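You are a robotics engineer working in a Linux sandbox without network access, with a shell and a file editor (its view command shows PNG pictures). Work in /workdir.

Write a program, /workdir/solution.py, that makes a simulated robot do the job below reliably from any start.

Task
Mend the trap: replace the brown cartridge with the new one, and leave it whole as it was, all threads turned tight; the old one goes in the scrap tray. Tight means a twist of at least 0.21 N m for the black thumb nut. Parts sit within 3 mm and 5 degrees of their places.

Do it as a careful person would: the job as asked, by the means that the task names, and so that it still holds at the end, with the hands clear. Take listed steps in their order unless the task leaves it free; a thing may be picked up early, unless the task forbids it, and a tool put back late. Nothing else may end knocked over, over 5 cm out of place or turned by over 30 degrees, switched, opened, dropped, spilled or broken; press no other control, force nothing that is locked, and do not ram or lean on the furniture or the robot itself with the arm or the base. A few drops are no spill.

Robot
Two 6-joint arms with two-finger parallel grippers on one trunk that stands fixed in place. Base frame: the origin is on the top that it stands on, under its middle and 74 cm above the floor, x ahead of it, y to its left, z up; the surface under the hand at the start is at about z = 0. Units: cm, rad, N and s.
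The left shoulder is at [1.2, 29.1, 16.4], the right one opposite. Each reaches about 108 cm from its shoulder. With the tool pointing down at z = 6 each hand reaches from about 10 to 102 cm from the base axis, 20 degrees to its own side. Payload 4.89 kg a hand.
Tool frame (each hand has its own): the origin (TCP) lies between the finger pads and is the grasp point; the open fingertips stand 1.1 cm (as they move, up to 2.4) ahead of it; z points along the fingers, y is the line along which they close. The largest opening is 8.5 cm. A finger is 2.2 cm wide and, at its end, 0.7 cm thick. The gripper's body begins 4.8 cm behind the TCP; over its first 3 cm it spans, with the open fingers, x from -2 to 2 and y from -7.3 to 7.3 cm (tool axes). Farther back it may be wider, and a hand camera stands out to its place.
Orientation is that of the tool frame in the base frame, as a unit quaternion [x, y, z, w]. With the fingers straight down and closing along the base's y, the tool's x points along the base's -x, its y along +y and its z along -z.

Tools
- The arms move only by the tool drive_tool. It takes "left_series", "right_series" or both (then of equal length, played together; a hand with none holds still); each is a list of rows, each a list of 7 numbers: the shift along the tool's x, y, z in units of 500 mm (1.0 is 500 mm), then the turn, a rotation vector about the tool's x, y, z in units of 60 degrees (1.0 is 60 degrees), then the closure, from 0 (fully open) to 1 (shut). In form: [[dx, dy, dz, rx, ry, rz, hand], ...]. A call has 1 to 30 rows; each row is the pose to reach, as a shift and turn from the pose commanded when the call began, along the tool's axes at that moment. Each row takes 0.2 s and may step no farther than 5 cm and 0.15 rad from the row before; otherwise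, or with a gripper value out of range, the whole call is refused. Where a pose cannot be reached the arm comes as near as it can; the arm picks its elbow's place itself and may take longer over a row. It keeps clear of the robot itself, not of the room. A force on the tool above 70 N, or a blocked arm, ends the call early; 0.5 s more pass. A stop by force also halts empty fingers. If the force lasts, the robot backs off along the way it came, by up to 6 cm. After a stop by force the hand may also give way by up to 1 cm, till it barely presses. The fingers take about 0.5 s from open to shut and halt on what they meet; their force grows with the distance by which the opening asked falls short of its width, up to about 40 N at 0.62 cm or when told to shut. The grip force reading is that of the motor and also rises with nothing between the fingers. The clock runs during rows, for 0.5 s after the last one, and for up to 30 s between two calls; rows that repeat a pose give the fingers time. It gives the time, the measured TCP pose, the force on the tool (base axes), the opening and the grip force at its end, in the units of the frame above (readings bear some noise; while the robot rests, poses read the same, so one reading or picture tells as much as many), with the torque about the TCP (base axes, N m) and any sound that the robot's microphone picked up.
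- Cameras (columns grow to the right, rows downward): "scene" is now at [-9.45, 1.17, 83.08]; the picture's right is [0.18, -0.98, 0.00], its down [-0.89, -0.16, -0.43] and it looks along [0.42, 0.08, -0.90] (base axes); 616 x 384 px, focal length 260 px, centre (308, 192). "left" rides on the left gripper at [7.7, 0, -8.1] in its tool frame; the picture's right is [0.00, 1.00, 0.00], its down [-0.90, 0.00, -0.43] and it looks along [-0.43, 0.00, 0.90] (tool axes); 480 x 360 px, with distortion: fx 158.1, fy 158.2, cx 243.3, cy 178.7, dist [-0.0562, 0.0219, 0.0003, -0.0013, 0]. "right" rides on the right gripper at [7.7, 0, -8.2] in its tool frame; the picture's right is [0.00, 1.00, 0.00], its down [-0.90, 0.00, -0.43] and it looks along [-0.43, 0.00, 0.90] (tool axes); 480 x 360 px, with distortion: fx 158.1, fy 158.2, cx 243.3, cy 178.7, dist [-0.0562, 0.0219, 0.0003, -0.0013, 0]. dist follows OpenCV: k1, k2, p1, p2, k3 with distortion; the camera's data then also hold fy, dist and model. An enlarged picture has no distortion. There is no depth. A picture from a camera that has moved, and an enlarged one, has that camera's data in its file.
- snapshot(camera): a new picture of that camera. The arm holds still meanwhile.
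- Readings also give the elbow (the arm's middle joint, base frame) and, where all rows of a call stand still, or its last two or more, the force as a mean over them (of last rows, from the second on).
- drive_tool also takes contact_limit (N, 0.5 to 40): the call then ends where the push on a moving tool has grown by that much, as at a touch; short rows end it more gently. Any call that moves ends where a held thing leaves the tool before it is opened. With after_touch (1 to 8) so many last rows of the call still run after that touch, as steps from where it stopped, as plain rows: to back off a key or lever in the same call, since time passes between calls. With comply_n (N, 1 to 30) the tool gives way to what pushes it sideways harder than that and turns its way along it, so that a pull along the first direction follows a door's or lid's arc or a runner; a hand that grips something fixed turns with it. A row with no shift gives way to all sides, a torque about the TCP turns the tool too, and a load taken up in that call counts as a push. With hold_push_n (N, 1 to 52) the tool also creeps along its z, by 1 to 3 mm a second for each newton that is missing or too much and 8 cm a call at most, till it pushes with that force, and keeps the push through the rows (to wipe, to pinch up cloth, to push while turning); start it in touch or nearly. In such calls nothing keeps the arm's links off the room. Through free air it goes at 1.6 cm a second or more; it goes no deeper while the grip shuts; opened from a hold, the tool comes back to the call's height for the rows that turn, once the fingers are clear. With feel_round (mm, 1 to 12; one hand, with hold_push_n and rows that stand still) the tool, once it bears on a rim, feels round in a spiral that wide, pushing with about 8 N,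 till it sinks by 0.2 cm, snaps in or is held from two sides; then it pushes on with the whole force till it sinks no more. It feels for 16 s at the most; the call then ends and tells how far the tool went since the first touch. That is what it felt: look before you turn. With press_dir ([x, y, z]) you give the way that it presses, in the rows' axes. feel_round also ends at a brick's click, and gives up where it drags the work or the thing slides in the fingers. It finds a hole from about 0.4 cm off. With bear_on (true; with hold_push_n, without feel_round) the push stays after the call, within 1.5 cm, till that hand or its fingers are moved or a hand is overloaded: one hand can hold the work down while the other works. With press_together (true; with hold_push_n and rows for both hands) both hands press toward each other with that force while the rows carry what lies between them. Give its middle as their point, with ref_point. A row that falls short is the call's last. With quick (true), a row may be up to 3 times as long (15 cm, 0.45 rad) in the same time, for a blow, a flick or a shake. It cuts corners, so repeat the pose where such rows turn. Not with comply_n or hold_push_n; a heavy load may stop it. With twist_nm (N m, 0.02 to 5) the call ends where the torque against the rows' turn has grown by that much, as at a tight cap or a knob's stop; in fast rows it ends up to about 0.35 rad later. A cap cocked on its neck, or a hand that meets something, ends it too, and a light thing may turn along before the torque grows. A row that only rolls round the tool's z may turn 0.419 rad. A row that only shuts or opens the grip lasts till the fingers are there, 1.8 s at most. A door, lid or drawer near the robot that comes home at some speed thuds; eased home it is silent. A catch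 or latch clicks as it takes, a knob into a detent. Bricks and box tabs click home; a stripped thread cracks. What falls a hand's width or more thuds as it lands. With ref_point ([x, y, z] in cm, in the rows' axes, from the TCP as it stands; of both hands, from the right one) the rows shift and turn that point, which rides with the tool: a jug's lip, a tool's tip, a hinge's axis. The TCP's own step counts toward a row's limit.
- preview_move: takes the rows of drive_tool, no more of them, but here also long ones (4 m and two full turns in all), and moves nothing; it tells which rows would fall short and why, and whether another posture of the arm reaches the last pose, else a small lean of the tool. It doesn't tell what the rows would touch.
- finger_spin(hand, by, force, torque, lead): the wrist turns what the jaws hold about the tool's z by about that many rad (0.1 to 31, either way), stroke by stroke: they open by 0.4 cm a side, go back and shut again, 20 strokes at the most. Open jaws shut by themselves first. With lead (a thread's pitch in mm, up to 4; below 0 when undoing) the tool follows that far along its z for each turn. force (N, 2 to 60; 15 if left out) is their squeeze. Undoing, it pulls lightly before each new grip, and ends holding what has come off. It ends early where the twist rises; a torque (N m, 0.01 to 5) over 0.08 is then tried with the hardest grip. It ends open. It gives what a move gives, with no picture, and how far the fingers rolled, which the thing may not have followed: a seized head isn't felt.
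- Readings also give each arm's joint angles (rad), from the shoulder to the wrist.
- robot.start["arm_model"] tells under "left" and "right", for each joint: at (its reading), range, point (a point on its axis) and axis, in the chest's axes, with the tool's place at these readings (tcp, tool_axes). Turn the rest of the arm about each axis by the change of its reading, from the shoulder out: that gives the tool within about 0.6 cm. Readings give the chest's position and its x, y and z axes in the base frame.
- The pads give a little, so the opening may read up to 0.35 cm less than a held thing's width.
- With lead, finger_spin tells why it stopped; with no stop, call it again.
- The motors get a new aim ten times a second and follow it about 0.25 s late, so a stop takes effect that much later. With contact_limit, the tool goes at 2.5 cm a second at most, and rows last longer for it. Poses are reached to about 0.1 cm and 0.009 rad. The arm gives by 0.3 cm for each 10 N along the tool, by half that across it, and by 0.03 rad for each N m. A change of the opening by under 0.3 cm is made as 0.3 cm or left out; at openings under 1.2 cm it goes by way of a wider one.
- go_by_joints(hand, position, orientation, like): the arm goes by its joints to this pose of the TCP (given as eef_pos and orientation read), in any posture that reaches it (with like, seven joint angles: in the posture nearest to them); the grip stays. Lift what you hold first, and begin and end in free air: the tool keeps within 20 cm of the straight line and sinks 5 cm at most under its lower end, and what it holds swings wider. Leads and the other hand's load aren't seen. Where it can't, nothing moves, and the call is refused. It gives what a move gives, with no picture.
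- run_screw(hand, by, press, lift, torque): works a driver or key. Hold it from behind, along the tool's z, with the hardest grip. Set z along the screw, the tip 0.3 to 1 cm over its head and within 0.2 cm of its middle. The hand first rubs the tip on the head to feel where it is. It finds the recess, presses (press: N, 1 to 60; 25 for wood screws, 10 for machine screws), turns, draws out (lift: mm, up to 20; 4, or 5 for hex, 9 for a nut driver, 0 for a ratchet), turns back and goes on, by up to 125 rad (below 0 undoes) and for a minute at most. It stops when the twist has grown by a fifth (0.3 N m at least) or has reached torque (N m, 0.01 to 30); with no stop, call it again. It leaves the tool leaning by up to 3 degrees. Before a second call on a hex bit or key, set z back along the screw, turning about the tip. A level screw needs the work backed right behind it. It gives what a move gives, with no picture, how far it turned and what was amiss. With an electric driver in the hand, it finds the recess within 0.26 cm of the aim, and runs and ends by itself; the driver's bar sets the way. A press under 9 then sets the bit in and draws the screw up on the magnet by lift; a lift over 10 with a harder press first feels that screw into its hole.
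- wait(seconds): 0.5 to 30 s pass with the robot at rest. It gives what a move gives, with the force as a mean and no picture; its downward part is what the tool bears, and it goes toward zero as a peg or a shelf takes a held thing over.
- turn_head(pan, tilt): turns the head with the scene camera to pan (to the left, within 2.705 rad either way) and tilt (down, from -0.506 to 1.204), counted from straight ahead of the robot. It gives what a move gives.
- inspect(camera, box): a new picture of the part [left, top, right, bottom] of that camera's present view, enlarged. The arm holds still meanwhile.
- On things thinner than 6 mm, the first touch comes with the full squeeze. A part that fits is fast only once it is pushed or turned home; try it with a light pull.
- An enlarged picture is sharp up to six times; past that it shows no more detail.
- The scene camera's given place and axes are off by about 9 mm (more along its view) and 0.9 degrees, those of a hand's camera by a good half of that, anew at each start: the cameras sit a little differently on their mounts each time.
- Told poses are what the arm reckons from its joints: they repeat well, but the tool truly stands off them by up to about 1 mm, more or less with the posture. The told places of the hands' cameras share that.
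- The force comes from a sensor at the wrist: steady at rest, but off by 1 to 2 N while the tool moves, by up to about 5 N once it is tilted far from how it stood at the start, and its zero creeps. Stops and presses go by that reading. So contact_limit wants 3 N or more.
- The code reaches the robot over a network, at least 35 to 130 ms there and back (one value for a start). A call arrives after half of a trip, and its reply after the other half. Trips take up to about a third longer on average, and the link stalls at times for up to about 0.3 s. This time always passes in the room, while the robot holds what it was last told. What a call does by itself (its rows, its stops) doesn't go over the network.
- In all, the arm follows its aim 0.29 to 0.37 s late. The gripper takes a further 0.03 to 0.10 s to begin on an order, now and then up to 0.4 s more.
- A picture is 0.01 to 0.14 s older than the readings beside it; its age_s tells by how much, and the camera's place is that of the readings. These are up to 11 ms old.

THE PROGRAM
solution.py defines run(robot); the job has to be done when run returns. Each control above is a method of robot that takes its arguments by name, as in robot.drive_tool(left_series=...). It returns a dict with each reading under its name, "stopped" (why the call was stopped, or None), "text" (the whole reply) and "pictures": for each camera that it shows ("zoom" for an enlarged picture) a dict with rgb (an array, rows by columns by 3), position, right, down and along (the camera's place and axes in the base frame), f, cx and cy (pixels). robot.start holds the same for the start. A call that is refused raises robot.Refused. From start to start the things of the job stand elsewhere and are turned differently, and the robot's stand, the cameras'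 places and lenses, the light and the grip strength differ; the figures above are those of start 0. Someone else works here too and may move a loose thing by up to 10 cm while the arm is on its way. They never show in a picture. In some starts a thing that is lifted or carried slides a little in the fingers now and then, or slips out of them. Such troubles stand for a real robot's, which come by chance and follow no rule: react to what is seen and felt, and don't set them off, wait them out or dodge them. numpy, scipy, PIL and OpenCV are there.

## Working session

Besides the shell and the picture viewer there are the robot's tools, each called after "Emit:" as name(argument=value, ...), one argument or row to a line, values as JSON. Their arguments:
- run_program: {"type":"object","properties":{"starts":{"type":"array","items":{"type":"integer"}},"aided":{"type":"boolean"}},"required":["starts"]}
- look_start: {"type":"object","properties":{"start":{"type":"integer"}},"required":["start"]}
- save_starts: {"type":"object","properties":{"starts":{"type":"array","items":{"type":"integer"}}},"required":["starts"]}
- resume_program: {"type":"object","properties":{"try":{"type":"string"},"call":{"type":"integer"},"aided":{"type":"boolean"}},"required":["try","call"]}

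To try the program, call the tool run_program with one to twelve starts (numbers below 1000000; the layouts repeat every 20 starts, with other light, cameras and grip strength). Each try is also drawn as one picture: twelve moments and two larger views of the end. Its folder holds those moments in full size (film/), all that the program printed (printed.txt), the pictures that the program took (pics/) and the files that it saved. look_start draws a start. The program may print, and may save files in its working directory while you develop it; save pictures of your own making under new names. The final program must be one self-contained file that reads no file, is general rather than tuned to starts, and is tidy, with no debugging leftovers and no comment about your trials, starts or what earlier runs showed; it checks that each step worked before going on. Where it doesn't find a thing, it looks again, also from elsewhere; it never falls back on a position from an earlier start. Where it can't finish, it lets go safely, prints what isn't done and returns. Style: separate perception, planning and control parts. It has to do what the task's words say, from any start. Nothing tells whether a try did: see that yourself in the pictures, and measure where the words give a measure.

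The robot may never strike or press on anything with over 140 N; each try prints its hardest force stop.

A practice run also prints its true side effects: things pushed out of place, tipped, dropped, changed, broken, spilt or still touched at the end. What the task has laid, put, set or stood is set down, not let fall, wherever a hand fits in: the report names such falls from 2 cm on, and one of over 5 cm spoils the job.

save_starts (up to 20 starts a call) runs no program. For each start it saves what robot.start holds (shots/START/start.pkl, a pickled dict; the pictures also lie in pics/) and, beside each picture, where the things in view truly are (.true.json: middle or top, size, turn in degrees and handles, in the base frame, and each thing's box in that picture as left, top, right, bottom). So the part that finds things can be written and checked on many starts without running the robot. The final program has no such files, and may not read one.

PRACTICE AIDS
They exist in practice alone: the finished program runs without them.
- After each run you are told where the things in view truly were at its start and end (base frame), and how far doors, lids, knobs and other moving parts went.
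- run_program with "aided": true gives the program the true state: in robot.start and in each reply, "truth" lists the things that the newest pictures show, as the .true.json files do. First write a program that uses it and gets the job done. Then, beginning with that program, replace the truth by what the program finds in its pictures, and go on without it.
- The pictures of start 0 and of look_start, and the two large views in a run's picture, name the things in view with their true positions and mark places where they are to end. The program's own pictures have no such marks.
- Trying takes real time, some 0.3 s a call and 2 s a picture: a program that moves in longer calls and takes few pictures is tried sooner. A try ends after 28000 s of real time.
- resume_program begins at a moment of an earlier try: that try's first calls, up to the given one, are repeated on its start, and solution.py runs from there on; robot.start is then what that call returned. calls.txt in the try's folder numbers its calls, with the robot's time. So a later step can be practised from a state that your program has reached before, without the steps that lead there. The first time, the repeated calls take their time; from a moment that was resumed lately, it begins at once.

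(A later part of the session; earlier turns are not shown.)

```bash
cd /workdir; cat src/e_ctl.py; cat dev/build.sh
```

```text
# ======================================================================================
# Control
# ======================================================================================

STROKE = 2.8         # the wrist rolls this far to either side of its middle
SHORT_STROKE = 2.4   # a turn that leaves half a turn of that range for choosing the grip
GIVE = 0.03          # cm that the arm gives along the tool for each newton


class Setback(Exception):
    """A step did not work; it may be tried again."""


class Slipped(Setback):
    """The held part has left the fingers."""


class Hand:
    """One arm and its gripper, moved to poses given by position, yaw and lean."""

    def __init__(self, robot, side):
        self.robot, self.side = robot, side
        self.held_width = None
        self.note(robot.start)
        self.closure = float(np.clip(1 - self.width / FULL_OPENING, 0, 1))
        self.yaw = self.lean = 0.0
        self.resync(self.yaw)

    def note(self, reply):
        side = self.side
        self.position = np.array(reply[f"{side}_eef_pos"], float)
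        self.axes = Rotation.from_quat(reply[f"{side}_orientation"]).as_matrix()
        self.width = reply[f"{side}_width"]
        self.force = np.array(reply.get(f"{side}_mean force", reply[f"{side}_contact_force"]), float)
        self.twist = reply[f"{side}_torque"][2]
        self.wrist = reply[f"{side}_joint angles"][-1]
        return reply

    def resync(self, near_yaw):
        """Take the measured pose for the commanded one, as after a stop."""
        self.aim, self.aim_axes = self.position.copy(), self.axes
        self.yaw = near_yaw + wrap(heading(self.axes[:, 1]) - np.pi / 2 - near_yaw)

    def _series(self, rows):
        return {f"{self.side}_series": [[*map(float, np.r_[shift / 50, turn / np.radians(60)]), self.closure]
                                        for shift, turn in rows]}

    def _drive(self, rows, **guards):
        return self.note(self.robot.drive_tool(**self._series(rows), **guards)).get("stopped")

    def _check_hold(self):
        if self.held_width and self.width < 0.5 * self.held_width:
            self.held_width = None
            raise Slipped("the part slipped out of the fingers")

    def _row(self, pose):
        """The shift and turn from the commanded pose to this one, going the way the yaw goes."""
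        turn = Rotation.from_matrix(self.aim_axes.T @ tool_axes(*pose[3:])).as_rotvec()
        if abs(pose[3] - self.yaw) > 2 and (turn @ self.aim_axes[2]) * (pose[3] - self.yaw) < 0:
            turn = turn * (1 - 2 * np.pi / np.linalg.norm(turn))
        return (pose[:3] - self.aim) @ self.aim_axes, turn

    @staticmethod
    def _way(start, end, step, turn):
        count = max(1, int(np.ceil(max(np.linalg.norm(end[:3] - start[:3]) / step,
                                       np.linalg.norm(end[3:] - start[3:]) / turn))))
        return list(np.linspace(start, end, count + 1)[1:])

    def glide(self, position=None, yaw=None, lean=None, step=4.0, rest=1, **guards):
        """Move straight to a pose. Returns why the move was stopped, if it was."""
        start = np.r_[self.aim, self.yaw, self.lean]
        end = np.r_[self.aim if position is None else position,
                    self.yaw if yaw is None else yaw, self.lean if lean is None else lean]
        way = self._way(start, end, step, 0.135) + [end] * rest
        stopped = None
        while way and not stopped:
            poses, way, before = way[:30], way[30:], self.yaw
            stopped = self._drive([self._row(pose) for pose in poses], **guards)
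            self.aim, (self.yaw, self.lean) = poses[-1][:3], poses[-1][3:]
            self.aim_axes = tool_axes(self.yaw, self.lean)
            if stopped or "hold_push_n" in guards:
                self.resync((before + self.yaw) / 2)
            self._check_hold()
        return stopped

    def move(self, position=None, yaw=None, lean=None, step=4.0):
        """Move through free air."""
        rolling = position is None and lean is None and not self.lean
        position, yaw = self.aim if position is None else position, self.yaw if yaw is None else yaw
        stopped = self.roll(yaw) if rolling else self.glide(position, yaw, lean, step)
        if not stopped and self._miss() > 0.2:
            self.resync(self.yaw)
            stopped = self.glide(position, yaw, lean, step)
        if stopped or self._miss() > 0.6:
            self.resync(self.yaw)
            raise Setback(f"the arm did not get where it should ({stopped or 'out of reach'})")

    def _miss(self):
        """How far the tool, or a point 10 cm from it, is from where it was sent."""
        askew = Rotation.from_matrix(self.axes.T @ self.aim_axes).magnitude()
        return max(np.linalg.norm(self.position - self.aim), 10 * askew)

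    def settle(self):
        """Take out what the arm's friction has left between the aim and the measured place."""
        aim = self.aim
        if apart(self.position, aim) > 0.08:
            self.glide(aim + 0.6 * at(aim - self.position, 0))
            self.aim = aim

    def lower(self, z, limit=4.0, slow=2.5):
        """Go straight down to a height, the last part slowly. Returns whether it touched first."""
        if self.aim[2] > z + slow + 0.5 and self.glide(at(self.aim, z + slow), step=0.5, rest=0,
                                                       contact_limit=limit):
            return True
        return bool(self.glide(at(self.aim, z), step=0.25, contact_limit=limit))

    def roll(self, yaw, pitch=0.0, step=0.41, rest=1, **guards):
        """Turn about the upright tool's axis, rising by a thread's pitch for each turn."""
        start, count = self.yaw, max(1, int(np.ceil(abs(yaw - self.yaw) / step)))
        turns = np.r_[np.linspace(0, yaw - start, count + 1)[1:], [yaw - start] * rest]
        stopped = self._drive([(-UP * turn * pitch / (2 * np.pi), -UP * turn) for turn in turns], **guards)
        self.aim = self.aim + UP * turns[-1] * pitch / (2 * np.pi)
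        self.aim_axes, self.yaw = self.aim_axes @ spin(-turns[-1]), yaw
        if stopped:
            self.rest()
            self.resync((start + yaw) / 2)
        self._check_hold()
        return stopped

    def rest(self):
        """Stand still for a moment, so that the arm and the fingers catch up."""
        return self._drive([(np.zeros(3), np.zeros(3))] * 3)

    def roll_range(self):
        """The least and the greatest yaw for a stroke of the wrist where the hand now is."""
        middle = self.yaw + self.wrist
        return middle - STROKE, middle + STROKE

    def jaws(self, opening):
        self.held_width = None
        self.closure = float(np.clip(1 - opening / FULL_OPENING, 0, 1))
        if self.rest():
            self.resync(self.yaw)

    def grip(self, width):
        """Shut the fingers. Returns whether they hold something of that width; the pads give a little."""
        self.jaws(0)
        if -0.35 <= self.width - width <= 0.18:
            self.held_width = width
        return self.held_width is not None

    def pull(self, shift):
        """The force with which the held part resists a small shift; the hand then goes back."""
        start = self.aim
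        self.glide(rest=2)
        place, force, way = self.position, self.force, shift / np.linalg.norm(shift)
        self.glide(start + shift, step=0.15, rest=2)
        felt = (force - self.force) @ way
        shortfall = (shift - (self.position - place)) @ way
        self.glide(start)
        return (felt + shortfall / GIVE) / 2

    def feel_in(self):
        """Feel round under a light push until the held part sinks in or is held from two sides."""
        self.glide(rest=2, hold_push_n=10, feel_round=4)

    def reaches(self, poses):
        """Whether the arm can go through these (position, yaw, lean) in turn."""
        start, rows = np.r_[self.aim, self.yaw, self.lean], []
        for position, yaw, lean in poses:
            end = np.r_[position, yaw, lean]
            rows += [self._row(pose) for pose in self._way(start, end, 15.0, 1.0)]
            start = end
        return "every row is in reach" in self.robot.preview_move(**self._series(rows[:30]))["text"]


class Eyes:
    """Takes enlarged pictures of a place with the hand's camera or the scene camera."""

    def __init__(self, robot, hand):
        self.robot, self.hand = robot, hand
        self.hand_mount, self.scene_mount = np.zeros(6), np.zeros(6)
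        start = robot.start["pictures"][hand.side]
        self._lens = start
        self._eye = (np.array(start["position"]) - hand.position) @ hand.axes
        self._axes = np.array([start[key] for key in ("right", "down", "along")]) @ hand.axes
        self._scene = robot.start["pictures"]["scene"]

    def turn_head(self, pan, tilt):
        self.hand.note(self.robot.turn_head(pan=pan, tilt=tilt))
        self._scene = self.robot.snapshot(camera="scene")["pictures"]["scene"]

    def _zoom(self, camera, whole, pixel, half_height):
        rows, columns = whole["rgb"].shape[:2]
        half = np.array([columns, rows]) * np.clip(half_height / rows, 1 / 12, 0.5)
        middle = np.clip(pixel, half, np.array([columns, rows]) - half)
        frame = [int(value) for value in np.r_[middle - half, middle + half]]
        return self.robot.inspect(camera=camera, box=frame)["pictures"]["zoom"]

    def from_hand(self, point, reach):
        hand, lens = self.hand, self._lens
        local = self._axes @ ((point - hand.position) @ hand.axes - self._eye)
        depth = max(local[2], 1.0)
        pixel = lens["f"] * local[:2] / depth + (lens["cx"], lens["cy"])
        picture = self._zoom(hand.side, lens, pixel, lens["f"] * reach / depth)
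        return View(picture, self.hand_mount, finger_solids(hand.position, hand.axes, hand.width))

    def from_head(self, point, reach):
        whole = View(self._scene, self.scene_mount)
        picture = self._zoom("scene", self._scene, whole.project(point), whole.scale(point) * reach)
        return View(picture, self.scene_mount)
#!/bin/bash
# build.sh [spy|final] [extra files]
cd /workdir; m=$1; shift
cat src/a_model.py src/b_see.py src/c_parts.py src/d_plan.py src/e_ctl.py src/f_job.py > solution.py
if [ "$m" != final ]; then cat dev/spy.py "$@" >> solution.py; fi
python3 -m py_compile solution.py && wc -l solution.py
```

```bash
cd /workdir; sed -n 1,380p src/f_job.py
```

```text
# ======================================================================================
# The job
# ======================================================================================

LEFT_REST, RIGHT_ASIDE = np.array([50.0, 36.0, 44.0]), np.array([46.0, -30.0, 38.0])
WORKPLACE, WORK_REACH = np.array([28.0, 0.0, 0.0]), 42.0     # the bench in front of the robot
HIGH, LOOKOUT, OVERVIEW = 34.0, 26.0, 21.0                   # heights of the grasp point
LIKELY, PLAIN = 0.40, 0.65      # the merit at which a sighting counts, and at which it is beyond doubt
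TIGHT, FIRM = 0.21, 0.6         # the twist that a nut has to bear, and the one that it is given
SLACK, PUSH = 1.75, 0.06        # the turn that frees a nut from the tilted bar, and a step in tightening
ATTEMPTS = 8


@dataclass(eq=False)
class Part:
    """A part and where it is: on the trap, lying about, in the hand, or lost if none of these."""
    kind: Kind
    side: int = 0               # which stud a nut belongs on
    foot: float = None          # the height of its foot while it is on the trap
    solid: Solid = None         # its pose while it lies about
    held: Solid = None          # its pose about the grasp point, at yaw 0, while it is in the hand
    lean: float = 0.0           # the hand's lean at which it has that pose
    place: np.ndarray = None    # where it was last known to be
    yaw: float = None           # the hand's yaw when it last held the part
    threaded: bool = False
    lead: float = 0.0           # the turn by which a nut that came out too slack goes ahead of the other

    @property
    def fitted(self):
        return self.foot is not None

    @property
    def parked(self):
        return self.solid is not None and self.solid.upright and self.solid.foot < 0.1

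    def forget(self, place):
        self.foot = self.solid = self.held = self.yaw = None
        self.place, self.lean, self.threaded = place, 0.0, False


class Job:
    def __init__(self, robot):
        self.robot = robot
        self.hand, self.left = Hand(robot, "right"), Hand(robot, "left")
        self.eyes = Eyes(robot, self.hand)
        self.nuts = [Part(NUT, side, NUT.seat) for side in (-1, 1)]
        self.bar, self.hood, self.old = (Part(kind, 0, kind.seat) for kind in (BAR, HOOD, OLD))
        self.new = Part(NEW)
        self.parts = [*self.nuts, self.bar, self.hood, self.old, self.new]
        self.trap = self.tray = self.bench = None
        self.failed_grips = []
        self.easy_yaw = 0.0     # the yaw in the middle of the wrist's range over the trap

    def steps(self):
        first, second = self.nuts
        return [("find the trap", self.survey),
                ("take off the first nut", lambda: self.lay_aside(first)),
                ("take off the second nut", lambda: self.lay_aside(second)),
                ("take off the clamp bar", lambda: self.lay_aside(self.bar)),
                ("take off the hood", lambda: self.lay_aside(self.hood)),
                ("put the brown cartridge in the scrap tray", self.scrap),
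                ("fit the new cartridge", lambda: self.fit(self.new)),
                ("fit the hood", lambda: self.fit(self.hood)),
                ("fit the clamp bar", lambda: self.fit(self.bar)),
                ("put on the second nut", lambda: self.start_nut(second)),
                ("put on the first nut", lambda: self.start_nut(first)),
                ("turn both nuts tight", self.fasten),
                ("check the trap and the scrap tray", self.check)]

    # ---- What stands where ------------------------------------------------------------

    @property
    def carried(self):
        return next((part for part in self.parts if part.held is not None), None)

    def seat(self, part):
        return self.trap.stud(part.side)

    def solids(self, without=None):
        parts = [part.kind.standing(self.seat(part), part.foot, self.trap.yaw) if part.fitted else part.solid
                 for part in self.parts if part is not without]
        return self.trap.base() + self.trap.posts() + [solid for solid in parts if solid is not None]

    def room(self, without=None):
        return self.bench.including(self.solids(without), self.tray)

    def supports(self):
        """The level tops, besides the bench, on which a fallen part may have come to rest."""
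        floor = [box(*TRAY_HALF, 0.0, TRAY_FLOOR, self.tray.centre, heading(self.tray.axes[:, 0]))] if self.tray else []
        return floor + self.trap.base()

    def survey(self):
        hand = self.hand
        self.left.move(at(self.left.aim, max(self.left.aim[2], HIGH)), 0.0)
        self.left.move(LEFT_REST, 0.0)
        hand.move(at(hand.aim, max(hand.aim[2], HIGH)), 0.0)
        for pan, tilt in ((0.0, 1.15), (0.5, 1.0), (-0.5, 1.0)):
            if apart(hand.aim, RIGHT_ASIDE) > 10:
                hand.move(RIGHT_ASIDE, 0.0)
            self.eyes.turn_head(pan, tilt)
            centre = spin(pan) @ WORKPLACE
            scene = self.eyes.from_head(centre, 0.66 * WORK_REACH)
            rough = [calibrate([scene], trap, np.full(6, 1e-5), [0.8, 0.8, 0.1])[1:]
                     for trap in spot_traps(scene, centre, WORK_REACH)]
            rough = [trap for trap, share in sorted(rough, key=lambda entry: -entry[1]) if share > 0.8]
            if any(self.measure_trap(trap) for trap in rough[:2]):
                break
        else:
            raise Setback("the trap is not in sight")
        for part in self.parts:
            part.place = self.seat(part)
        self.eyes.scene_mount = calibrate([scene], self.trap, SCENE_MOUNT_ERROR, [1e-4] * 3)[0]
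        self.tray = find_tray(scene, centre, WORK_REACH) or self.tray
        self.sight(self.new, scene, self.trap.place, WORK_REACH)
        if not self.search(self.new):
            raise Setback("the new cartridge is not to be found")
        known = self.solids() + ([self.tray] if self.tray else [])
        self.bench = Room.from_bare(*bare_bench(scene, centre, WORK_REACH, known))

    def measure_trap(self, rough):
        """Look at the trap from all round, and fit its pose and the hand camera's mount."""
        hand, eyes = self.hand, self.eyes
        hand.jaws(FULL_OPENING)
        hand.move(at(hand.aim, max(hand.aim[2], HIGH)), hand.yaw)
        hand.move(at(rough.place, HIGH), rough.yaw - np.pi / 2)
        hand.move(at(rough.place, 26.0))
        eyes.hand_mount = np.zeros(6)
        views = [eyes.from_hand(at(rough.place, 7.0), 13.0)]
        _, trap, share = calibrate(views, rough, np.full(6, 1e-5), [1.5, 1.5, 0.05])
        if share < 0.6:
            return False
        for quarter, along, across in ((-2, 0, 0), (-1, -4, -3), (-1, 4, -3), (0, 0, 0), (1, 0, 0)):
            hand.move(None, trap.yaw + quarter * np.pi / 2)
            hand.move(at(trap.place + spin(trap.yaw) @ (along, across, 0), 19.0))
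            views.append(eyes.from_hand(at(trap.place, 9.0), 8.5))
        mount, trap, share = calibrate(views, trap, HAND_MOUNT_ERROR, [0.7, 0.7, 0.03])
        if share < 0.75:
            return False
        eyes.hand_mount, self.trap, self.easy_yaw = mount, trap, np.mean(hand.roll_range())
        return True

    def sighting(self, part, view, place, reach):
        """The best (merit, pose) of a part within reach of a place in a view."""
        places = resting_places(self.bench, self.supports(), place, reach)
        poses = part.kind.rest_poses()[:None if self.bench else 1]      # at first all things stand
        return find_part(view, part.kind, places, poses, self.solids(part))

    def sight(self, part, view, place, reach):
        """Note where a part is if a view shows it within reach of a place. Returns whether it does."""
        merit, solid = self.sighting(part, view, place, 1.5)
        if merit < PLAIN and reach > 1.5:
            merit, solid = fittest([(merit, solid), self.sighting(part, view, place, reach)])
        if merit > LIKELY:
            part.solid, part.place = solid, solid.centre
        return merit > LIKELY

    def refresh(self, view):
        """Note in passing whether any part that lies about has been moved."""
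        for part in self.parts:
            known = part.solid
            if known is not None and view.takes_in(known, self.solids(part)):
                if self.sight(part, view, known.centre, 12.0) and apart(part.place, known.centre) < 0.8:
                    part.solid = known

    def views_round(self, place):
        """Views of a place from two sides, of the whole bench, and then of the bench bit by bit."""
        corners = [self.trap.place + (x, y, 0) for x in (8, -10) for y in (-14, 14)]
        for number, spot in enumerate([place, place] + corners + corners):
            yaw = self.easy_yaw + np.pi / 2 * (-1) ** (number + (number > 5))
            if number == 2:
                self.travel(RIGHT_ASIDE, 0.0, RIGHT_ASIDE[2])
                yield self.eyes.from_head(WORKPLACE, 0.66 * WORK_REACH), WORKPLACE, WORK_REACH
            for stand in (spot, (spot + self.trap.place) / 2):
                if self.can_go(at(stand, LOOKOUT), yaw):
                    self.travel(stand, yaw, LOOKOUT)
                    yield self.eyes.from_hand(at(spot, 2.0), 17.0), spot, 19.0
                    break

    def search(self, part):
        return any(self.sight(part, *look) for look in self.views_round(part.place))

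    def feel_for(self, part):
        """Feel whether a part is at its place on the trap, seated or not."""
        kind = part.kind
        self.travel(self.seat(part), self.trap_yaw(), TRAP_TOP + kind.height + TIP + 1.0)
        foot = self.height_at(self.seat(part), kind.seat + kind.height) - kind.height
        part.foot = foot if foot > kind.seat - 0.3 else None
        return part.fitted

    def locate(self, part):
        """Find a part whose place is not known, by sight or by touch, whichever is likelier first."""
        if part.fitted or part.solid is not None:
            return
        ways = [self.search, self.feel_for]
        if apart(part.place, self.seat(part)) < 1.5:
            ways.reverse()
        if not any(way(part) for way in ways):
            raise Setback(f"the {part.kind.name} is not to be found")

    # ---- Moving about -----------------------------------------------------------------

    def rise(self, z):
        if self.hand.aim[2] < z - 0.05:
            self.hand.move(at(self.hand.aim, z), step=2.5)

    def travel(self, position, yaw, z=None):
        """Go to above a position, high enough for the hand and its load to pass over the trap.
        A wide turn is made at the end of the way that is farther from the trap."""
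        hand, load = self.hand, self.carried
        z = z or TRAP_TOP + 0.5 + (load.kind.slide - load.held.foot if load else TIP + 1.5)
        self.rise(z)
        if hand.lean:
            hand.move(lean=0.0)
        there = at(position, hand.aim[2])
        if abs(yaw - hand.yaw) > 0.8:
            early = float(np.clip(yaw, *hand.roll_range()))
            if (load and apart(there, self.trap.place) < apart(hand.aim, self.trap.place)
                    and hand.reaches([(hand.aim, early, 0.0), (there, yaw, 0.0)])):
                hand.move(None, early)
            else:
                hand.move(there, hand.yaw + np.clip(yaw - hand.yaw, -0.8, 0.8))
                hand.move(None, yaw)
        if apart(hand.aim, there) + abs(yaw - hand.yaw) > 1e-3:
            hand.move(there, yaw)
        if hand.aim[2] > z + 0.05:
            hand.move(at(position, z))

    def can_go(self, position, yaw, margin=0.5, slanted=()):
        """Whether the arm gets over a position and down to it, with a margin to all sides, and on
        to some leant poses and up from them."""
        hand = self.hand
        top = max(hand.aim[2], OVERVIEW, position[2])
        stops = [at(position, z) for z in np.linspace(top, position[2], 5)]
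        stops += [at(position, z) + margin * spin(angle)[:, 0]
                  for z in ((top + position[2]) / 2, position[2]) for angle in np.radians([0, 90, 180, 270])]
        poses = [(at(hand.aim, top), hand.yaw, 0.0)] + [(stop, yaw, 0.0) for stop in stops]
        for point, _, lean in slanted:
            poses += [(point, yaw, lean / 2)] + [(at(point, z), yaw, lean) for z in np.linspace(point[2], top, 4)]
        return hand.reaches(poses)

    def choose(self, part, options):
        """The best of these grips of a part that is in reach, if there is any."""
        ranked = ranked_grips(self.room(part), options, self.failed_grips, self.hand.yaw, part.yaw)
        return next((grip for margin in (0.5, 0.0) for grip in ranked[:12]
                     if self.can_go(grip.position, grip.yaw, margin)), None)

    def trap_yaw(self):
        """The yaw at which the fingers close across the line of the studs."""
        return float(min(aligned_yaws(self.trap.yaw), key=lambda yaw: abs(yaw - self.easy_yaw)))

    def height_at(self, place, expected):
        """Feel with the shut fingertips how high the top is at a place."""
        hand = self.hand
        self.rise(expected + TIP + 3.0)
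        hand.jaws(0)
        hand.move(at(place, hand.aim[2]))
        hand.lower(expected + TIP - 0.6, limit=5)
        height = hand.position[2] - TIP
        self.rise(hand.aim[2] + 1.5)
        return height

    # ---- Picking up and setting down --------------------------------------------------

    def take(self, part):
        self.locate(part)
        if not part.fitted:
            self.fetch(part)
        elif part.kind is NUT:
            self.unscrew(part)
        else:
            self.lift_off(part)

    def pick(self, part, solid, position):
        """Come down on a part from just above it, and grip it."""
        hand = self.hand
        hand.move(at(position, hand.aim[2]))
        hand.settle()
        part.forget(position)
        if hand.lower(position[2], limit=5, slow=0):
            hand.move(hand.aim + 0.2 * UP)
        if hand.aim[2] > position[2] + 0.8 or not hand.grip(2 * solid.extent(hand.aim_axes[:, 1])):
            raise Setback(f"the fingers did not get hold of the {part.kind.name}")
        part.held = solid.moved(-position).placed(0.0, -hand.yaw)

    def lift_off(self, part):
        hand, kind = self.hand, part.kind
        self.travel(self.trap.place, self.trap_yaw())
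        hand.jaws(FULL_OPENING)
        solid = kind.standing(self.trap.place, part.foot, self.trap.yaw)
        self.pick(part, solid, grasp_point(kind, solid))
        if hand.glide(hand.aim + 3.0 * UP, step=0.5, contact_limit=20):
            raise Setback(f"the {kind.name} sticks")

    def approach(self, part):
        """Get the hand just above a part that lies about, looking again on the way in case it has
        been moved. Returns the grip for it, or nothing if it is not to be seen or got at."""
        hand, kind = self.hand, part.kind
        for _ in range(5):
            place, grip = part.solid.centre, self.choose(part, grips(kind, part.solid))
            if grip is None:
                return None
            hand.jaws(grip.opening)
            self.travel(grip.position, grip.yaw, OVERVIEW)
            view = self.eyes.from_hand(place, 14.0)
            self.refresh(view)
            seen = self.sight(part, view, place, 12.0)
            if apart(part.place, place) > 1.0:
                continue
            if hand.lower(part.solid.top + 6.0, slow=0):
                self.failed_grips.append(grip)
            elif self.sight(part, self.eyes.from_hand(part.place, max(kind.half) + 3.0), part.place, 1.5):
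                exact = min(grips(kind, part.solid), key=grip.distance)
                if exact.distance(grip) < 1.5 and abs(exact.opening - grip.opening) < 0.1:
                    return exact
            elif not seen:
                return None
        return None

    def fetch(self, part):
        grip = self.approach(part)
        if grip is None:
            part.forget(part.place)
            raise Setback(f"the hand cannot get at the {part.kind.name}")
        if grip.yaw != self.hand.yaw:
            self.hand.move(None, grip.yaw)
        self.failed_grips.append(grip)
        self.pick(part, part.solid, grip.position)
        self.failed_grips.clear()

    def release(self, position, yaw):
        """Lower the carried part until it rests, and let go of it."""
        hand, part = self.hand, self.carried
        self.travel(position, yaw, OVERVIEW if part.lean else None)
        if part.lean:
            hand.move(lean=part.lean)
        hand.lower(position[2] - 1.2)
        if hand.position[2] > position[2] + part.kind.slide:
            self.bench = self.bench.including([part.held.placed(hand.position, yaw)])
            raise Setback(f"something lies where the {part.kind.name} should go")
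        hand.jaws(opening_for(part.held))
        solid, yaw = part.held.placed(at(hand.aim, position[2]), hand.yaw), None if part.lean else hand.yaw
        part.forget(solid.centre)
        part.solid, part.yaw = solid, yaw

    def grip_aslant(self, part):
        """Take the cylinder between the open fingers so that a quarter turn of the hand tips it."""
        hand = self.hand
        grip, first, second, held = tipping_grip(part.solid, hand.yaw)
        part.forget(part.place)
        hand.move(at(hand.aim, max(hand.aim[2], grip[2]) + 1.0))
        hand.move(at(grip, hand.aim[2]), lean=first)
        if hand.lower(grip[2], limit=5) or not hand.grip(part.kind.width):
            raise Setback(f"the fingers did not get hold of the {part.kind.name}")
        part.held, part.lean = held, second
        self.travel(grip, hand.yaw, OVERVIEW)

    def knock_flat(self, part):
        """Push the bar between the open fingers, which stands on its narrow side, over on its face."""
        hand = self.hand
        hand.jaws(6.5)
        hand.move(at(hand.aim, TIP + 1.6), step=0.5)
        hand.glide(hand.aim + 4.0 * hand.aim_axes[:, 1], step=0.3, contact_limit=8)
        part.solid = BAR.standing(part.place + 1.8 * hand.aim_axes[:, 1], 0.0, hand.yaw)
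        part.place = part.solid.centre

    def set_down(self, position, yaw):
        """Leave the carried part on the bench; if it is not upright, a quarter turn nearer to that."""
        part = self.carried
        tip = to_be_tipped(part.held) and not part.lean
        self.release(position, yaw)
        if not part.solid.upright and part.kind is BAR:
            self.knock_flat(part)
        elif tip:
            self.grip_aslant(part)
            self.release(*self.parking_spot(part))
        self.withdraw(OVERVIEW if self.hand.lean else part.solid.top + TIP + 2)

    def free_spot(self, part, room, booked):
```

```bash
cd /workdir; sed -n 380,720p src/f_job.py; cat dev/e11.py
```

```text
    def free_spot(self, part, room, booked):
        """The best pose in reach for setting a part down, if there is any."""
        held = part.held or part.kind.standing((0, 0), -part.kind.hang)
        spots = islice(parking_spots(room, booked, part.kind, held, part.lean, self.trap.place), 120)
        return next((spot for spot in spots if self.can_go(*spot, 1.5, slanted_poses(held, part.lean, *spot))), None)

    def parking_spot(self, part):
        """Where to set a part down, if possible leaving room for those that are yet to come off."""
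        room = self.room(part).including([self.tray] if self.tray else [])
        booked = [drum(4.5, 0.0, 1.0, self.new.place)] if self.new.solid is not None else []
        for other in (self.hood, self.bar):
            spot = other is not part and other.fitted and self.old.fitted and self.free_spot(other, room, booked)
            booked += [finger_room(other.kind, *spot)] if spot else []
        spot = self.free_spot(part, room, booked) or self.free_spot(part, room, [])
        if spot is None:
            raise Setback(f"there is no room for the {part.kind.name}")
        return spot

    def lay_aside(self, part):
        """Bring a part from wherever it is to stand on a free spot of the bench."""
        self.locate(part)
        if part.fitted:
            self.travel(self.seat(part), self.trap_yaw(), OVERVIEW)
            self.refresh(self.eyes.from_hand(self.trap.place, 22.0))
            spot = self.parking_spot(part)
            self.take(part)
            self.set_down(*spot)
        elif not part.parked:
            self.take_upright(part)
            self.set_down(*self.parking_spot(part))

    def take_upright(self, part):
        """Get a part into the hand by its middle and the right way up."""
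        self.locate(part)
        if part.fitted:
            self.lay_aside(part)
        for _ in range(6):
            self.fetch(part)
            if part.held.upright and apart(part.held.centre, (0, 0)) < 0.5:
                return
            self.set_down(*self.parking_spot(part))
        raise Setback(f"the {part.kind.name} does not stand up")

    def tray_spot(self):
        held, yaws = self.old.held, aligned_yaws(heading(self.tray.axes[:, 0]), np.pi / 2)
        for x, y in ((0, 0), (0, -1), (1, -1), (-1, -1), (1, 0), (-1, 0), (0, 1), (1, 1), (-1, 1)):
            position = at(self.tray.to_base(np.array([4.0 * x, 2.0 * y, 0])), TRAY_FLOOR - held.foot)
            grip = self.choose(self.old, [Grip(position, float(yaw), opening_for(held)) for yaw in yaws])
            if grip:
                return position, grip.yaw
        raise Setback("the scrap tray is out of reach")

    def sight_tray(self, view, place, reach):
        tray = find_tray(view, place, reach + TRAY_HALF[0])
        self.tray = tray or self.tray
        return tray is not None

    def scrap(self):
        if not self.tray and not any(self.sight_tray(*look) for look in self.views_round(self.trap.place)):
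            raise Setback("the scrap tray is not to be found")
        self.take(self.old)
        for _ in range(3):
            position, yaw = self.tray_spot()
            self.travel(position, yaw)
            place = self.tray.centre
            self.sight_tray(self.eyes.from_hand(place, 18.0), place, 14.0)
            if apart(self.tray.centre, place) < 1.0:
                break
        self.release(position, yaw)
        self.withdraw(self.old.solid.top + TIP + 2)

    # ---- Fitting parts ----------------------------------------------------------------

    def captive(self):
        """Whether the held part is stopped to both sides, as in its seat."""
        sideways = 0.35 * self.hand.aim_axes[:, 1]
        return self.hand.pull(sideways) + self.hand.pull(-sideways) > 5.0

    def insert(self, part, yaw, foot):
        """Take a part and lower it into its seat, feeling for the seat if it stops short."""
        hand, kind, place = self.hand, part.kind, self.seat(part)
        self.take_upright(part)
        self.travel(place, yaw)
        hand.settle()
        if not hand.lower(foot + kind.hang - 0.4, limit=5, slow=3.5):
            raise Setback(f"the {kind.name} met nothing")
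        if hand.position[2] > foot + kind.hang + 0.15:
            hand.feel_in()
            hand.glide(hand.aim + 0.25 * UP)
            if apart(hand.position, place) > 0.7 or not self.captive():
                raise Setback(f"the {kind.name} did not go into its seat")

    def fit(self, part):
        kind = part.kind
        self.insert(part, self.trap_yaw(), kind.seat)
        self.hand.jaws(kind.opening)
        part.foot, part.place, part.held = kind.seat, self.trap.place, None
        top = kind.seat + kind.height
        if abs(self.height_at(self.trap.place, top) - top) > 0.3:
            part.forget(self.trap.place)
            raise Setback(f"the {kind.name} does not sit right")

    # ---- The nuts ---------------------------------------------------------------------

    def grip_nut(self, nut, by):
        """Grip a nut on its stud, with the wrist set so that it can turn it by so much. Where that
        allows, the fingers go where they last were on it, so that the grip itself does not twist it."""
        hand, position = self.hand, at(self.seat(nut), nut.foot + NUT.hang)
        there = apart(hand.aim, position) < 0.5 and hand.aim[2] < position[2] + 1.0
        low, high = hand.roll_range()
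        if there and hand.held_width and low - 0.1 < hand.yaw + by < high + 0.1:
            return
        hand.jaws(NUT.opening)
        if not there:
            self.travel(position, np.clip(hand.yaw, self.easy_yaw - 2.2, self.easy_yaw + 2.2))
            low, high = hand.roll_range()
        yaw = stroke_start(hand.yaw, low - min(by, 0), high - max(by, 0), nut.yaw)
        if abs(yaw - hand.yaw) > 0.005:
            hand.move(None, yaw)
        blocked = not there and hand.lower(position[2], limit=5, slow=0)
        if not blocked and np.abs(hand.position - position).max() > 0.1:
            hand.resync(hand.yaw)
            hand.move(position)
        if blocked or not hand.grip(NUT.width + 0.05):
            nut.forget(position)
            raise Setback("the fingers did not get hold of the nut")

    def turn_nut(self, nut, by, **manner):
        """Turn a nut (anticlockwise, which undoes it, if above 0). Returns why it stopped, if it did."""
        self.grip_nut(nut, by)
        start = self.hand.yaw
        stopped = self.hand.roll(start + by, THREAD_PITCH, **manner)
        risen = (self.hand.yaw - start) * THREAD_PITCH / (2 * np.pi)
        nut.foot, nut.yaw = float(np.clip(nut.foot + risen, NUT.seat, THREAD_START)), self.hand.yaw
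        return stopped

    def on_thread(self):
        return self.hand.pull(0.3 * UP) > 4.0

    def unscrew(self, nut):
        hand = self.hand
        for _ in range(12):
            self.turn_nut(nut, 2 * STROKE)
            if nut.foot > THREAD_START - 1.5 * THREAD_PITCH and not self.on_thread():
                if not hand.glide(hand.aim + 1.5 * UP, step=0.25, contact_limit=8):
                    nut.forget(hand.aim)
                    nut.held = NUT.standing((0, 0), -NUT.hang)
                    return
        raise Setback("the nut does not come off")

    def start_nut(self, nut):
        """Set a nut on its stud and turn it until it has caught the thread."""
        hand = self.hand
        if nut.threaded:
            return
        self.insert(nut, self.easy_yaw + 2.0, THREAD_START)
        hand.glide(hand.aim - 0.12 * UP)
        hand.roll(hand.roll_range()[0], THREAD_PITCH, twist_nm=0.2)
        nut.held = None
        for _ in range(3):
            nut.foot = THREAD_START - 0.05
            self.grip_nut(nut, -2 * STROKE)
            hand.glide(hand.aim - 0.1 * UP)
            if self.turn_nut(nut, -2 * STROKE, twist_nm=0.2):
                raise Setback("the nut sits askew on its thread")
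            nut.threaded = self.on_thread()
            if nut.threaded:
                return
        raise Setback("the nut does not catch the thread")

    def run_down(self, nut):
        """Spin a nut down to a little above the bar."""
        while nut.foot > NUT.seat + 2.5 * THREAD_PITCH:
            if self.turn_nut(nut, -2 * STROKE, twist_nm=0.16):
                self.turn_nut(nut, SHORT_STROKE, step=0.1)
                return

    def snug(self, nut):
        """Turn a nut slowly until it begins to bear."""
        if not any(self.turn_nut(nut, -SHORT_STROKE, step=0.085, twist_nm=0.12) for _ in range(20)):
            nut.threaded = False
            raise Setback("the nut does not come to bear")
        nut.foot = NUT.seat

    def back_off(self, nut):
        """Undo a nut by two strokes. Returns whether it runs free; a jammed one slips in the fingers."""
        self.turn_nut(nut, 2 * STROKE)
        jammed = self.turn_nut(nut, 2 * STROKE, twist_nm=0.2)
        if jammed:
            nut.foot = NUT.seat
        return not jammed

    def level(self):
        """Bring both nuts to just above the level bar. The bar rocks on the hood, so each nut's
        seat is felt while the other nut stands two strokes above its own."""
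        first, second = self.nuts
        for nut in 2 * self.nuts:       # a jammed nut comes free once the other one is loose
            if nut.foot < NUT.seat + THREAD_PITCH:
                self.back_off(nut)
        for nut in self.nuts:
            self.run_down(nut)
        for nut, other in ((second, first), (first, second)):
            self.snug(nut)
            if not self.back_off(nut):
                self.turn_nut(other, 2 * STROKE)
                raise Setback("a nut has jammed")
        self.snug(second)
        self.turn_nut(second, SLACK - second.lead, step=0.1)
        for by in (-2 * STROKE, SLACK - first.lead - 2 * STROKE):
            self.turn_nut(first, by, twist_nm=0.16)

    def strain(self, nut, push, twist, count=11):
        """Turn a nut by small pushes until it resists with a twist. Returns whether it comes to that.
        The usual count takes in a whole flat of the nut, since the fingers slip early on a corner."""
        for _ in range(count):
            self.turn_nut(nut, push, step=0.6 * abs(push), rest=0)
            if -np.sign(push) * self.hand.twist > twist:
                return True
        return False

    def draw_up(self, twist):
        """Turn the nuts by turns, a little at a time, until each of them bears a twist."""
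        loose = self.nuts
        for _ in range(20):
            loose = [nut for nut in loose if not self.strain(nut, -PUSH, twist, 3)]
            if not loose:
                return
        raise Setback("the nuts do not get tight")

    def fasten(self):
        """Turn both nuts tight so that they share the load, and try whether each of them holds."""
        for nut in self.nuts:
            self.start_nut(nut)
        self.level()
        for nut in self.nuts:
            self.hand.jaws(NUT.opening)
            if abs(self.height_at(self.seat(nut), TRAP_TOP) - TRAP_TOP) > 0.3:
                nut.forget(self.seat(nut))
                raise Setback("a nut is not down on the bar")
        for twist in (0.7 * TIGHT, 1.4 * TIGHT, 1.8 * TIGHT):
            self.draw_up(twist)
        for nut in self.nuts:
            self.strain(nut, -PUSH, FIRM)
        for nut in self.nuts[::-1]:
            holds = self.strain(nut, PUSH, 1.3 * TIGHT)
            self.strain(nut, -PUSH, FIRM)
            if not holds:
                nut.lead = min(nut.lead + 0.4, SLACK)
                raise Setback("a nut comes undone too easily")

    # ---- Ending -----------------------------------------------------------------------

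    def check(self):
        """Look whether the trap is whole and the brown cartridge still lies in the tray."""
        old = self.old
        self.withdraw()
        self.travel(self.trap.place, self.trap_yaw() - np.pi / 2, OVERVIEW)
        if trap_support(self.eyes.from_hand(at(self.trap.place, 9.0), 8.5), self.trap, (4, 5, 6), 4) < 0.7:
            raise Setback("the trap does not look whole")
        for look in self.views_round(old.place):
            self.sight_tray(*look)
            if self.sight(old, *look):
                break
        else:
            raise Setback("the brown cartridge is not to be seen")
        if not self.tray.spans(old.place):
            self.scrap()

    def withdraw(self, z=OVERVIEW):
        """Let go of whatever the fingers rest on, go up and stand the hand upright."""
        hand = self.hand
        if hand.closure == 1 and hand.width > 0.5:
            hand.jaws(hand.width + 1.5)
        self.rise(z)
        if hand.lean:
            hand.move(lean=0.0)

    def recover(self):
        """After a setback, get the hand empty and clear."""
        hand, part = self.hand, self.carried
        hand.rest()
        hand.resync(hand.yaw)
        if part and not hand.held_width:
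            part.forget(hand.position)
        elif part:
            self.rise(OVERVIEW)
            self.set_down(*self.parking_spot(part))
        self.withdraw()

    def attempt(self, step):
        """Do a step, trying again after setbacks. Returns the last setback if it never works."""
        trouble = None
        for _ in range(ATTEMPTS):
            try:
                if trouble:
                    self.recover()
                step()
                return None
            except (Setback, self.robot.Refused) as setback:
                trouble = setback
        return trouble

    def put_down_here(self):
        """As a last resort, leave the carried part on whatever is under it."""
        part = self.carried
        if part:
            part.forget(self.hand.aim)
            self.hand.lower(TIP + 0.2)

    def let_go(self):
        """Put down what is still in the hand, and get the hand clear."""
        if self.carried and self.attempt(self.recover):
            self.attempt(self.put_down_here)
        self.attempt(lambda: self.withdraw(HIGH))


def run(robot):
    job = Job(robot)
    steps = job.steps()
    for number, (_, step) in enumerate(steps):
        trouble = job.attempt(step)
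        if trouble:
            print(f"Stopped: {trouble}. Not done: {'; '.join(name for name, _ in steps[number:])}.")
            break
    job.let_go()
def run(robot):
    import re
    left=Hand(robot,'left'); left.move(LEFT_REST,0.0)
    h=Hand(robot,'right'); h.move(at(h.aim,34),0.0); h.jaws(6); h.move(np.array([28,0,34.])); h.move(np.array([28,0,24.]))
    out=open('log.txt','w'); why={}
    for yaw in (-1.57,0,0.79,1.57,3.0):
        h.move(None,yaw); print('yaw',yaw,file=out)
        for x in (24,20,16,13,10,7,4):
            line=''
            for y in range(30,-31,-4):
                rows=[h._row(np.array([x,y,z]),tool_axes(yaw)) for z in (24,21,18,15,12,9,6,3)]
                t=robot.preview_move(right_series=[[*map(float,np.r_[s/50,w/np.radians(60)]),h.closure] for s,w in rows])['text']
                if 'every row' in t: line+=' ........'
                else:
                    m=re.search(r'short: row ([\d, ]+)\(row \d+: ([^;]*)',t); bad=[int(k) for k in m.group(1).replace(',',' ').split()] if m else []
                    c=why.setdefault(m.group(2) if m else t[:90],chr(97+len(why))); line+=' '+''.join(c if k in bad or not m else '.' for k in range(1,9))
            print('%2d'%x,line,file=out,flush=True)
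    print(why,file=out)
```

```bash
cd /workdir; cat runs/014_start11/log.txt | head -70; cat dev/spy.py; cat tmp/park.py
```

```text
yaw -1.57
24  ........ ........ ........ ........ ........ ........ ........ ........ ........ ........ ........ ........ ........ ........ .......a .......a
20  .bbbbbbb .bbbbbbb ..bbbbbb ........ ........ ........ ........ ........ ........ ........ ........ ........ ........ .......a ......aa ..aaaaaa
16  bbbbbbbb bbbbbbbb bbbbbbbb ...bbbbb .....bbb ........ ........ ........ ........ ........ ........ ........ ........ .......a ..aaaaaa aaaaaaaa
13  bbbbbbbb bbbbbbbb bbbbbbbb ..bbbbbb ...bbbbb ........ ........ ........ ........ ........ ........ ........ ........ ......aa .aaaaaaa aaaaaaaa
10  bbbbbbbb bbbbbbbb bbbbbbbb bbbbbbbb ..bbbbbb .....bbb ........ ........ ........ ........ ........ ........ .......a ......aa aaaaaaaa aaaaaaaa
 7  bbbbbbbb bbbbbbbb bbbbbbbb bbbbbbbb bbbbbbbb ....bbbb ........ .....aaa .....aaa ........ ........ ........ .......a ......aa aaaaaaaa aaaaaaaa
 4  bbbbbbbb bbbbbbbb bbbbbbbb bbbbbbbb bbbbbbbb .......a ......aa .aaaaaaa .aaaaaaa ......aa ........ ........ .......a ......aa aaaaaaaa aaaaaaaa
yaw 0
24  ...bbbbb ...bbbbb .....bbb ........ ........ ........ ........ ........ ........ ........ ........ ........ ........ ........ .......a .....aaa
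20  bbbbbbbb bbbbbbbb ..bbbbbb ........ ........ ........ ........ ........ ........ ........ ........ ........ ........ .......a .....aaa ...aaaaa
16  bbbbbbbb bbbbbbbb bbbbbbbb ..bbbbbb ........ ........ ........ ........ ........ ........ ........ ........ ........ .......a ....aaaa .aaaaaaa
13  bbbbbbbb bbbbbbbb bbbbbbbb bbbbbbbb ....bbbb ........ ........ ........ ........ ........ ........ ........ ........ ......aa ...aaaaa aaaaaaaa
10  bbbbbbbb bbbbbbbb bbbbbbbb bbbbbbbb .bbbbbbb ........ ........ .......a .......a ........ ........ ........ .......a ......aa .aaaaaaa aaaaaaaa
 7  bbbbbbbb bbbbbbbb bbbbbbbb bbbbbbbb .bbbbbbb ........ ........ ...aaaaa ..aaaaaa ........ ........ ........ .......a ......aa .aaaaaaa aaaaaaaa
 4  bbbbbbbb bbbbbbbb bbbbbbbb bbbbbbbb b.bbbbbb .......a ......aa aaaaaaaa aaaaaaaa ......aa ........ ........ .......a ......aa .aaaaaaa aaaaaaaa
yaw 0.79
24  ........ ........ ........ ........ ........ ........ ........ ........ ........ ........ ........ ........ ........ ........ .......a .......a
20  ..bbbbbb .bbbbbbb .bbbbbbb ........ ........ ........ ........ ........ ........ ........ ........ ........ ........ .......a ......aa ...aaaaa
16  bbbbbbbb bbbbbbbb bbbbbbbb .bbbbbbb ........ ........ ........ ........ ........ ........ ........ ........ ........ ......aa ....aaaa aaaaaaaa
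13  bbbbbbbb bbbbbbbb bbbbbbbb bbbbbbbb ....b... ........ ........ ........ ........ ........ ........ ........ ........ .....aaa ..aaaaaa aaaaaaaa
10  bbbbbbbb bbbbbbbb bbbbbbbb bbbbbbbb ....bbbb ........ ........ ........ ........ ........ ........ ........ .......a ....aaaa .aaaaaaa aaaaaaaa
 7  bbbbbbbb bbbbbbbb bbbbbbbb bbbbbbbb ........ ........ .....aaa ......aa ......aa ......aa ........ ........ .......a ....aaaa .aaaaaaa aaaaaaaa
 4  bbbbbbbb bbbbbbbb bbbbbbbb bbbbbbbb b......b .......a .aaaaaaa .....aaa ...aaaaa ....aaaa ........ ........ .......a ....aaaa .aaaaaaa aaaaaaaa
yaw 1.57
24  ........ ........ ........ ........ ........ ........ ........ ........ ........ ........ ........ ........ ........ ........ .......a .......a
20  .bbbbbbb .bbbbbbb ..bbbbbb ........ ........ ........ ........ ........ ........ ........ ........ ........ ........ .......a ......aa ..aaaaaa
16  bbbbbbbb bbbbbbbb bbbbbbbb ....bbbb ........ ........ ........ ........ ........ ........ ........ ........ ........ .......a ..aaaaaa aaaaaaaa
13  bbbbbbbb bbbbbbbb bbbbbbbb ..bbbbbb ........ ........ ........ ........ ........ ........ ........ ........ ........ ......aa .aaaaaaa aaaaaaaa
10  bbbbbbbb bbbbbbbb bbbbbbbb bbbbbbbb ........ ........ ........ ........ ........ ........ ........ ........ .......a ......aa aaaaaaaa aaaaaaaa
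 7  bbbbbbbb bbbbbbbb bbbbbbbb bbbbbbbb ........ ........ ........ .....aaa .....aaa ........ ........ ........ .......a ......aa aaaaaaaa aaaaaaaa
 4  bbbbbbbb bbbbbbbb bbbbbbbb bbbbbbbb b......b .......a ......aa .aaaaaaa .aaaaaaa ......aa ........ ........ .......a .....aaa aaaaaaaa aaaaaaaa
yaw 3.0
24  ........ ........ ........ ........ ........ ........ ........ ........ ........ ........ ........ ........ ........ ........ .......a .......a
20  ...bbbbb ...bbbbb ....bbbb ........ ........ ........ ........ ........ ........ ........ ........ ........ ........ .......a ......aa cccccccc
16  bbbbbbbb bbbbbbbb .bbbbbbb ....bbbb ........ ........ ........ ........ ........ ........ ........ ........ ........ .......a .....aaa cccccccc
13  bbbbbbbb bbbbbbbb bbbbbbbb bbbbbbbb ........ ........ ........ ........ ........ ........ ........ ........ ........ ......aa ....aaaa aaaaaaaa
10  bbbbbbbb bbbbbbbb bbbbbbbb bbbbbbbb ..bbbbbb ........ ........ ........ ........ ........ ........ ........ .......a ......aa .aaaaaaa aaaaaaaa
 7  bbbbbbbb bbbbbbbb bbbbbbbb bbbbbbbb .bbbbbbb ........ ........ ........ ........ ........ ........ ........ .......a ......aa aaaaaaaa aaaaaaaa
 4  bbbbbbbb bbbbbbbb bbbbbbbb bbbbbbbb b.bbbbbb .......a .....aaa ....aaaa ....aaaa ......aa ........ ........ .......a .....aaa aaaaaaaa aaaaaaaa
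{"the arm would meet the robot's body": 'a', 'the arm would meet the other arm': 'b', 'joint 6 at its end (1 is at the shoulder)': 'c'}


# ---------------- development only ----------------
import json as _json, traceback as _tb, time as _time
_log = open('log.txt', 'w'); _pics = open('pics.jsonl', 'w')
def _say(*a): print(*a, file=_log, flush=True)
_NAMES = {'black thumb nut': 'nut', 'red clamp bar': 'bar', 'clear trap hood': 'hood', 'brown cartridge': 'old', 'new cartridge': 'new', 'scrap tray': 'tray'}
class _Spy:
    def __init__(s, robot): s.r = robot; s.start = robot.start; s.Refused = robot.Refused; s.n = 0; s.truth = []; s.t = 0; s.job = None
    def __getattr__(s, name):
        f = getattr(s.r, name)
        def call(**kw):
            r = f(**kw); s.n += 1; s.t = r.get('time', s.t)
            rows = kw.get('right_series'); g = {k: v for k, v in kw.items() if not k.endswith('series')}
            extra = [l for l in r['text'].split('\n') if not l.startswith(('left', 'right', 'chest', 'head', 'time'))]
            if name == 'inspect':
                s.truth = [x for x in r.get('truth', []) if x['name'] in _NAMES and 'centre' in x]
                z = r['pictures']['zoom']; h = s.job.hand; e = s.job.eyes
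                _pics.write(_json.dumps(dict(n=s.n, camera=kw['camera'], eye=list(z['position']), f=z['f'], cx=z['cx'], truth=s.truth, pos=h.position.tolist(), axes=h.axes.tolist(), width=h.width,
                    mount=(e.scene_mount if kw['camera'] == 'scene' else e.hand_mount).tolist(), trap=s.job.trap and [*s.job.trap.place[:2], s.job.trap.yaw]), default=float) + '\n'); _pics.flush()
                _say(f'  {s.n} inspect', kw['camera'], [(_NAMES[x['name']], x['centre'], x['yaw'], x['tilt']) for x in s.truth])
            elif name == 'preview_move':
                if 'every row' not in r['text']: _say(f'  {s.n} preview', r['text'][:150])
            elif 'right_eef_pos' in r:
                _say(f'  {s.n} t={s.t} {name[:5]} {len(rows) if rows else ""} {g or ""} p={r["right_eef_pos"]} j7={r["right_joint angles"][6]:.2f} w={r["right_width"]} F={r.get("right_mean force", r["right_contact_force"])} Tz={r["right_torque"][2]}', str(extra)[:330] if extra else '')
            return r
        return call
def _trace(cls, names, result=False):
    for n in names:
        def w(f=getattr(cls, n), n=n):
            def g(self, *a, **k):
                show = lambda x: x.kind.name if isinstance(x, Part) else np.round(x, 2).tolist() if isinstance(x, (np.ndarray, float)) else '' if isinstance(x, (View, Solid)) or isinstance(x, list) and len(x) > 3 else f'{np.round(x.position, 1).tolist()} {x.yaw:.2f} w{x.opening:.1f} r{x.rank}' if isinstance(x, Grip) else str(x)[:80]
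                if not result: _say(f'> {n}', *[show(x) for x in a])
                r = f(self, *a, **k)
                if result: _say(f'= {n}', *[show(x) for x in a], '->', show(r))
                return r
            return g
        setattr(cls, n, w())
_trace(Job, ['lay_aside', 'scrap', 'fit', 'fetch', 'set_down', 'insert', 'start_nut', 'run_down', 'snug', 'back_off', 'draw_up', 'level', 'fasten', 'check', 'search', 'feel_for', 'recover', 'pick', 'grip_aslant', 'knock_flat', 'release', 'unscrew', 'lift_off', 'turn_nut', 'let_go', 'refresh', 'take_upright'])
_sinit = Exception.__init__
def _sb(self, msg): _sinit(self, msg); _say('! SETBACK', msg); _setbacks.append(f'{_spy.n}:{msg}')
Setback.__init__ = _sb; _setbacks = []
_trace(Job, ['height_at', 'measure_trap', 'choose', 'parking_spot', 'strain'], True); _trace(Hand, ['pull'], True)
_find, _cal, _run, _init = find_part, calibrate, run, Job.__init__
_KEY = {NUT: 'nut', BAR: 'bar', HOOD: 'hood', OLD: 'old', NEW: 'new'}
def find_part(view, kind, places, *a):
    t0 = _time.process_time(); q, s = _find(view, kind, places, *a); d = ''
    if s is not None:
        T = sorted([x for x in _spy.truth if _NAMES[x['name']] == _KEY[kind]], key=lambda x: apart(x['centre'], s.centre))
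        d = f"{np.round(s.centre, 2).tolist()} z{np.round(s.axes[:, 2], 2).tolist()}" + (f" err {apart(T[0]['centre'], s.centre):.2f} tilt {T[0]['tilt']}" if T else '')
    _say('# find', kind.name, len(places), round(float(q), 2), d, f'{_time.process_time() - t0:.1f}s')
    return q, s
def calibrate(views, *a):
    r = _cal(views, *a); _say('# cal', len(views), np.round(r[0], 3).tolist(), np.round(r[1].place[:2], 2).tolist(), round(r[1].yaw, 3), round(r[2], 2)); return r
def _init2(self, robot): _spy.job = self; _init(self, robot)
Job.__init__ = _init2
def run(robot):
    global _spy
    _spy = _Spy(robot)
    try:
        _run(_spy)
        if _setbacks: print(_setbacks[:6])
    except Exception as e:
        _say(_tb.format_exc()); print('EXC', repr(e)[:200])
        try:
            h = _spy.job.hand; _spy.inspect(camera='right', box=[0, 0, 480, 360]); h.jaws(h.width + 1.4); h.move(at(h.aim, 25)); _spy.inspect(camera='right', box=[0, 0, 480, 360]); h.move(at(h.aim, 36)); h.move(RIGHT_ASIDE); _spy.job.eyes.from_head(WORKPLACE, 28)
        except Exception as e: _say(_tb.format_exc())
import sys; sys.path.insert(0,'dev'); from lab import *
import time
g=load(*ALL); globals().update({k:v for k,v in g.items() if not k.startswith('__')})
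def job_of(d):
    R=shots(d,g); r0=R[0]; last=[r for r in R if r['trap']][0]
    J=Job.__new__(Job); J.nuts=[Part(NUT,s,NUT.seat) for s in (-1,1)]; J.bar,J.hood,J.old=(Part(k,0,k.seat) for k in (BAR,HOOD,OLD)); J.new=Part(NEW); J.parts=[*J.nuts,J.bar,J.hood,J.old,J.new]
    J.trap=Trap(at(last['trap'],0),last['trap'][2]); sc=r0['view']()
    m=calibrate([sc],J.trap,SCENE_MOUNT_ERROR,[1e-4]*3)[0]; sc.remount(m); J.tray=find_tray(sc,WORKPLACE,WORK_REACH)
    c=[x for x in r0['truth'] if x['name']=='new cartridge'][0]['centre']; J.new.solid=NEW.standing(c); J.new.place=np.array(c)
    J.bench=Room.from_bare(*bare_bench(sc,WORKPLACE,WORK_REACH,J.solids()+[J.tray])); return J
def draw(J,room,marks=()):
    im=cv2.applyColorMap(np.uint8(np.clip(room.heights*9+40*(room.heights>0),0,255)),cv2.COLORMAP_VIRIDIS)[:,:,::-1]; im=cv2.resize(im,None,fx=2,fy=2,interpolation=0)
    for p,yaw,col in marks:
        u=lambda p: tuple(int(v) for v in ((p[:2]-room.corner)*4)[::-1])
        cv2.circle(im,u(p),2,col,-1); cv2.line(im,u(p),u(p+2*spin(yaw)[:,0]),col,1)
    return im[::-1,::-1].copy()
if __name__=='__main__':
    ims=[]
    for d in sys.argv[1:]:
        J=job_of(d); J.nuts[0].foot=None; room=J.room(J.nuts[0]).including([J.tray]); out=[]
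        for kind in (NUT,HOOD,NEW):
            marks=[]
            for i,pose in enumerate(kind.rest_poses()[:4]):
                pose=pose.moved(yaw=0); held=pose.moved(-grasp_point(kind,pose)); t=time.time()
                S=list(islice(parking_spots(room,[],kind,held,0.0,J.trap.place),60)); out.append(f'{kind.name[:3]}{i}:{len(S)}({time.time()-t:.0f}s)')
                if i:
                    _,_,second,h2=tipping_grip(pose,0.0); S2=list(islice(parking_spots(room,[],kind,h2,second,J.trap.place),60)); out[-1]+=f'>{len(S2)}'
                if i: marks+=[(p,y,[(255,0,0),(255,255,255),(255,128,0)][i-1]) for p,y in S]
            ims.append(draw(J,room,marks))
        print(d,*out)
    sheet(ims,3 if len(ims)<4 else 6)
```

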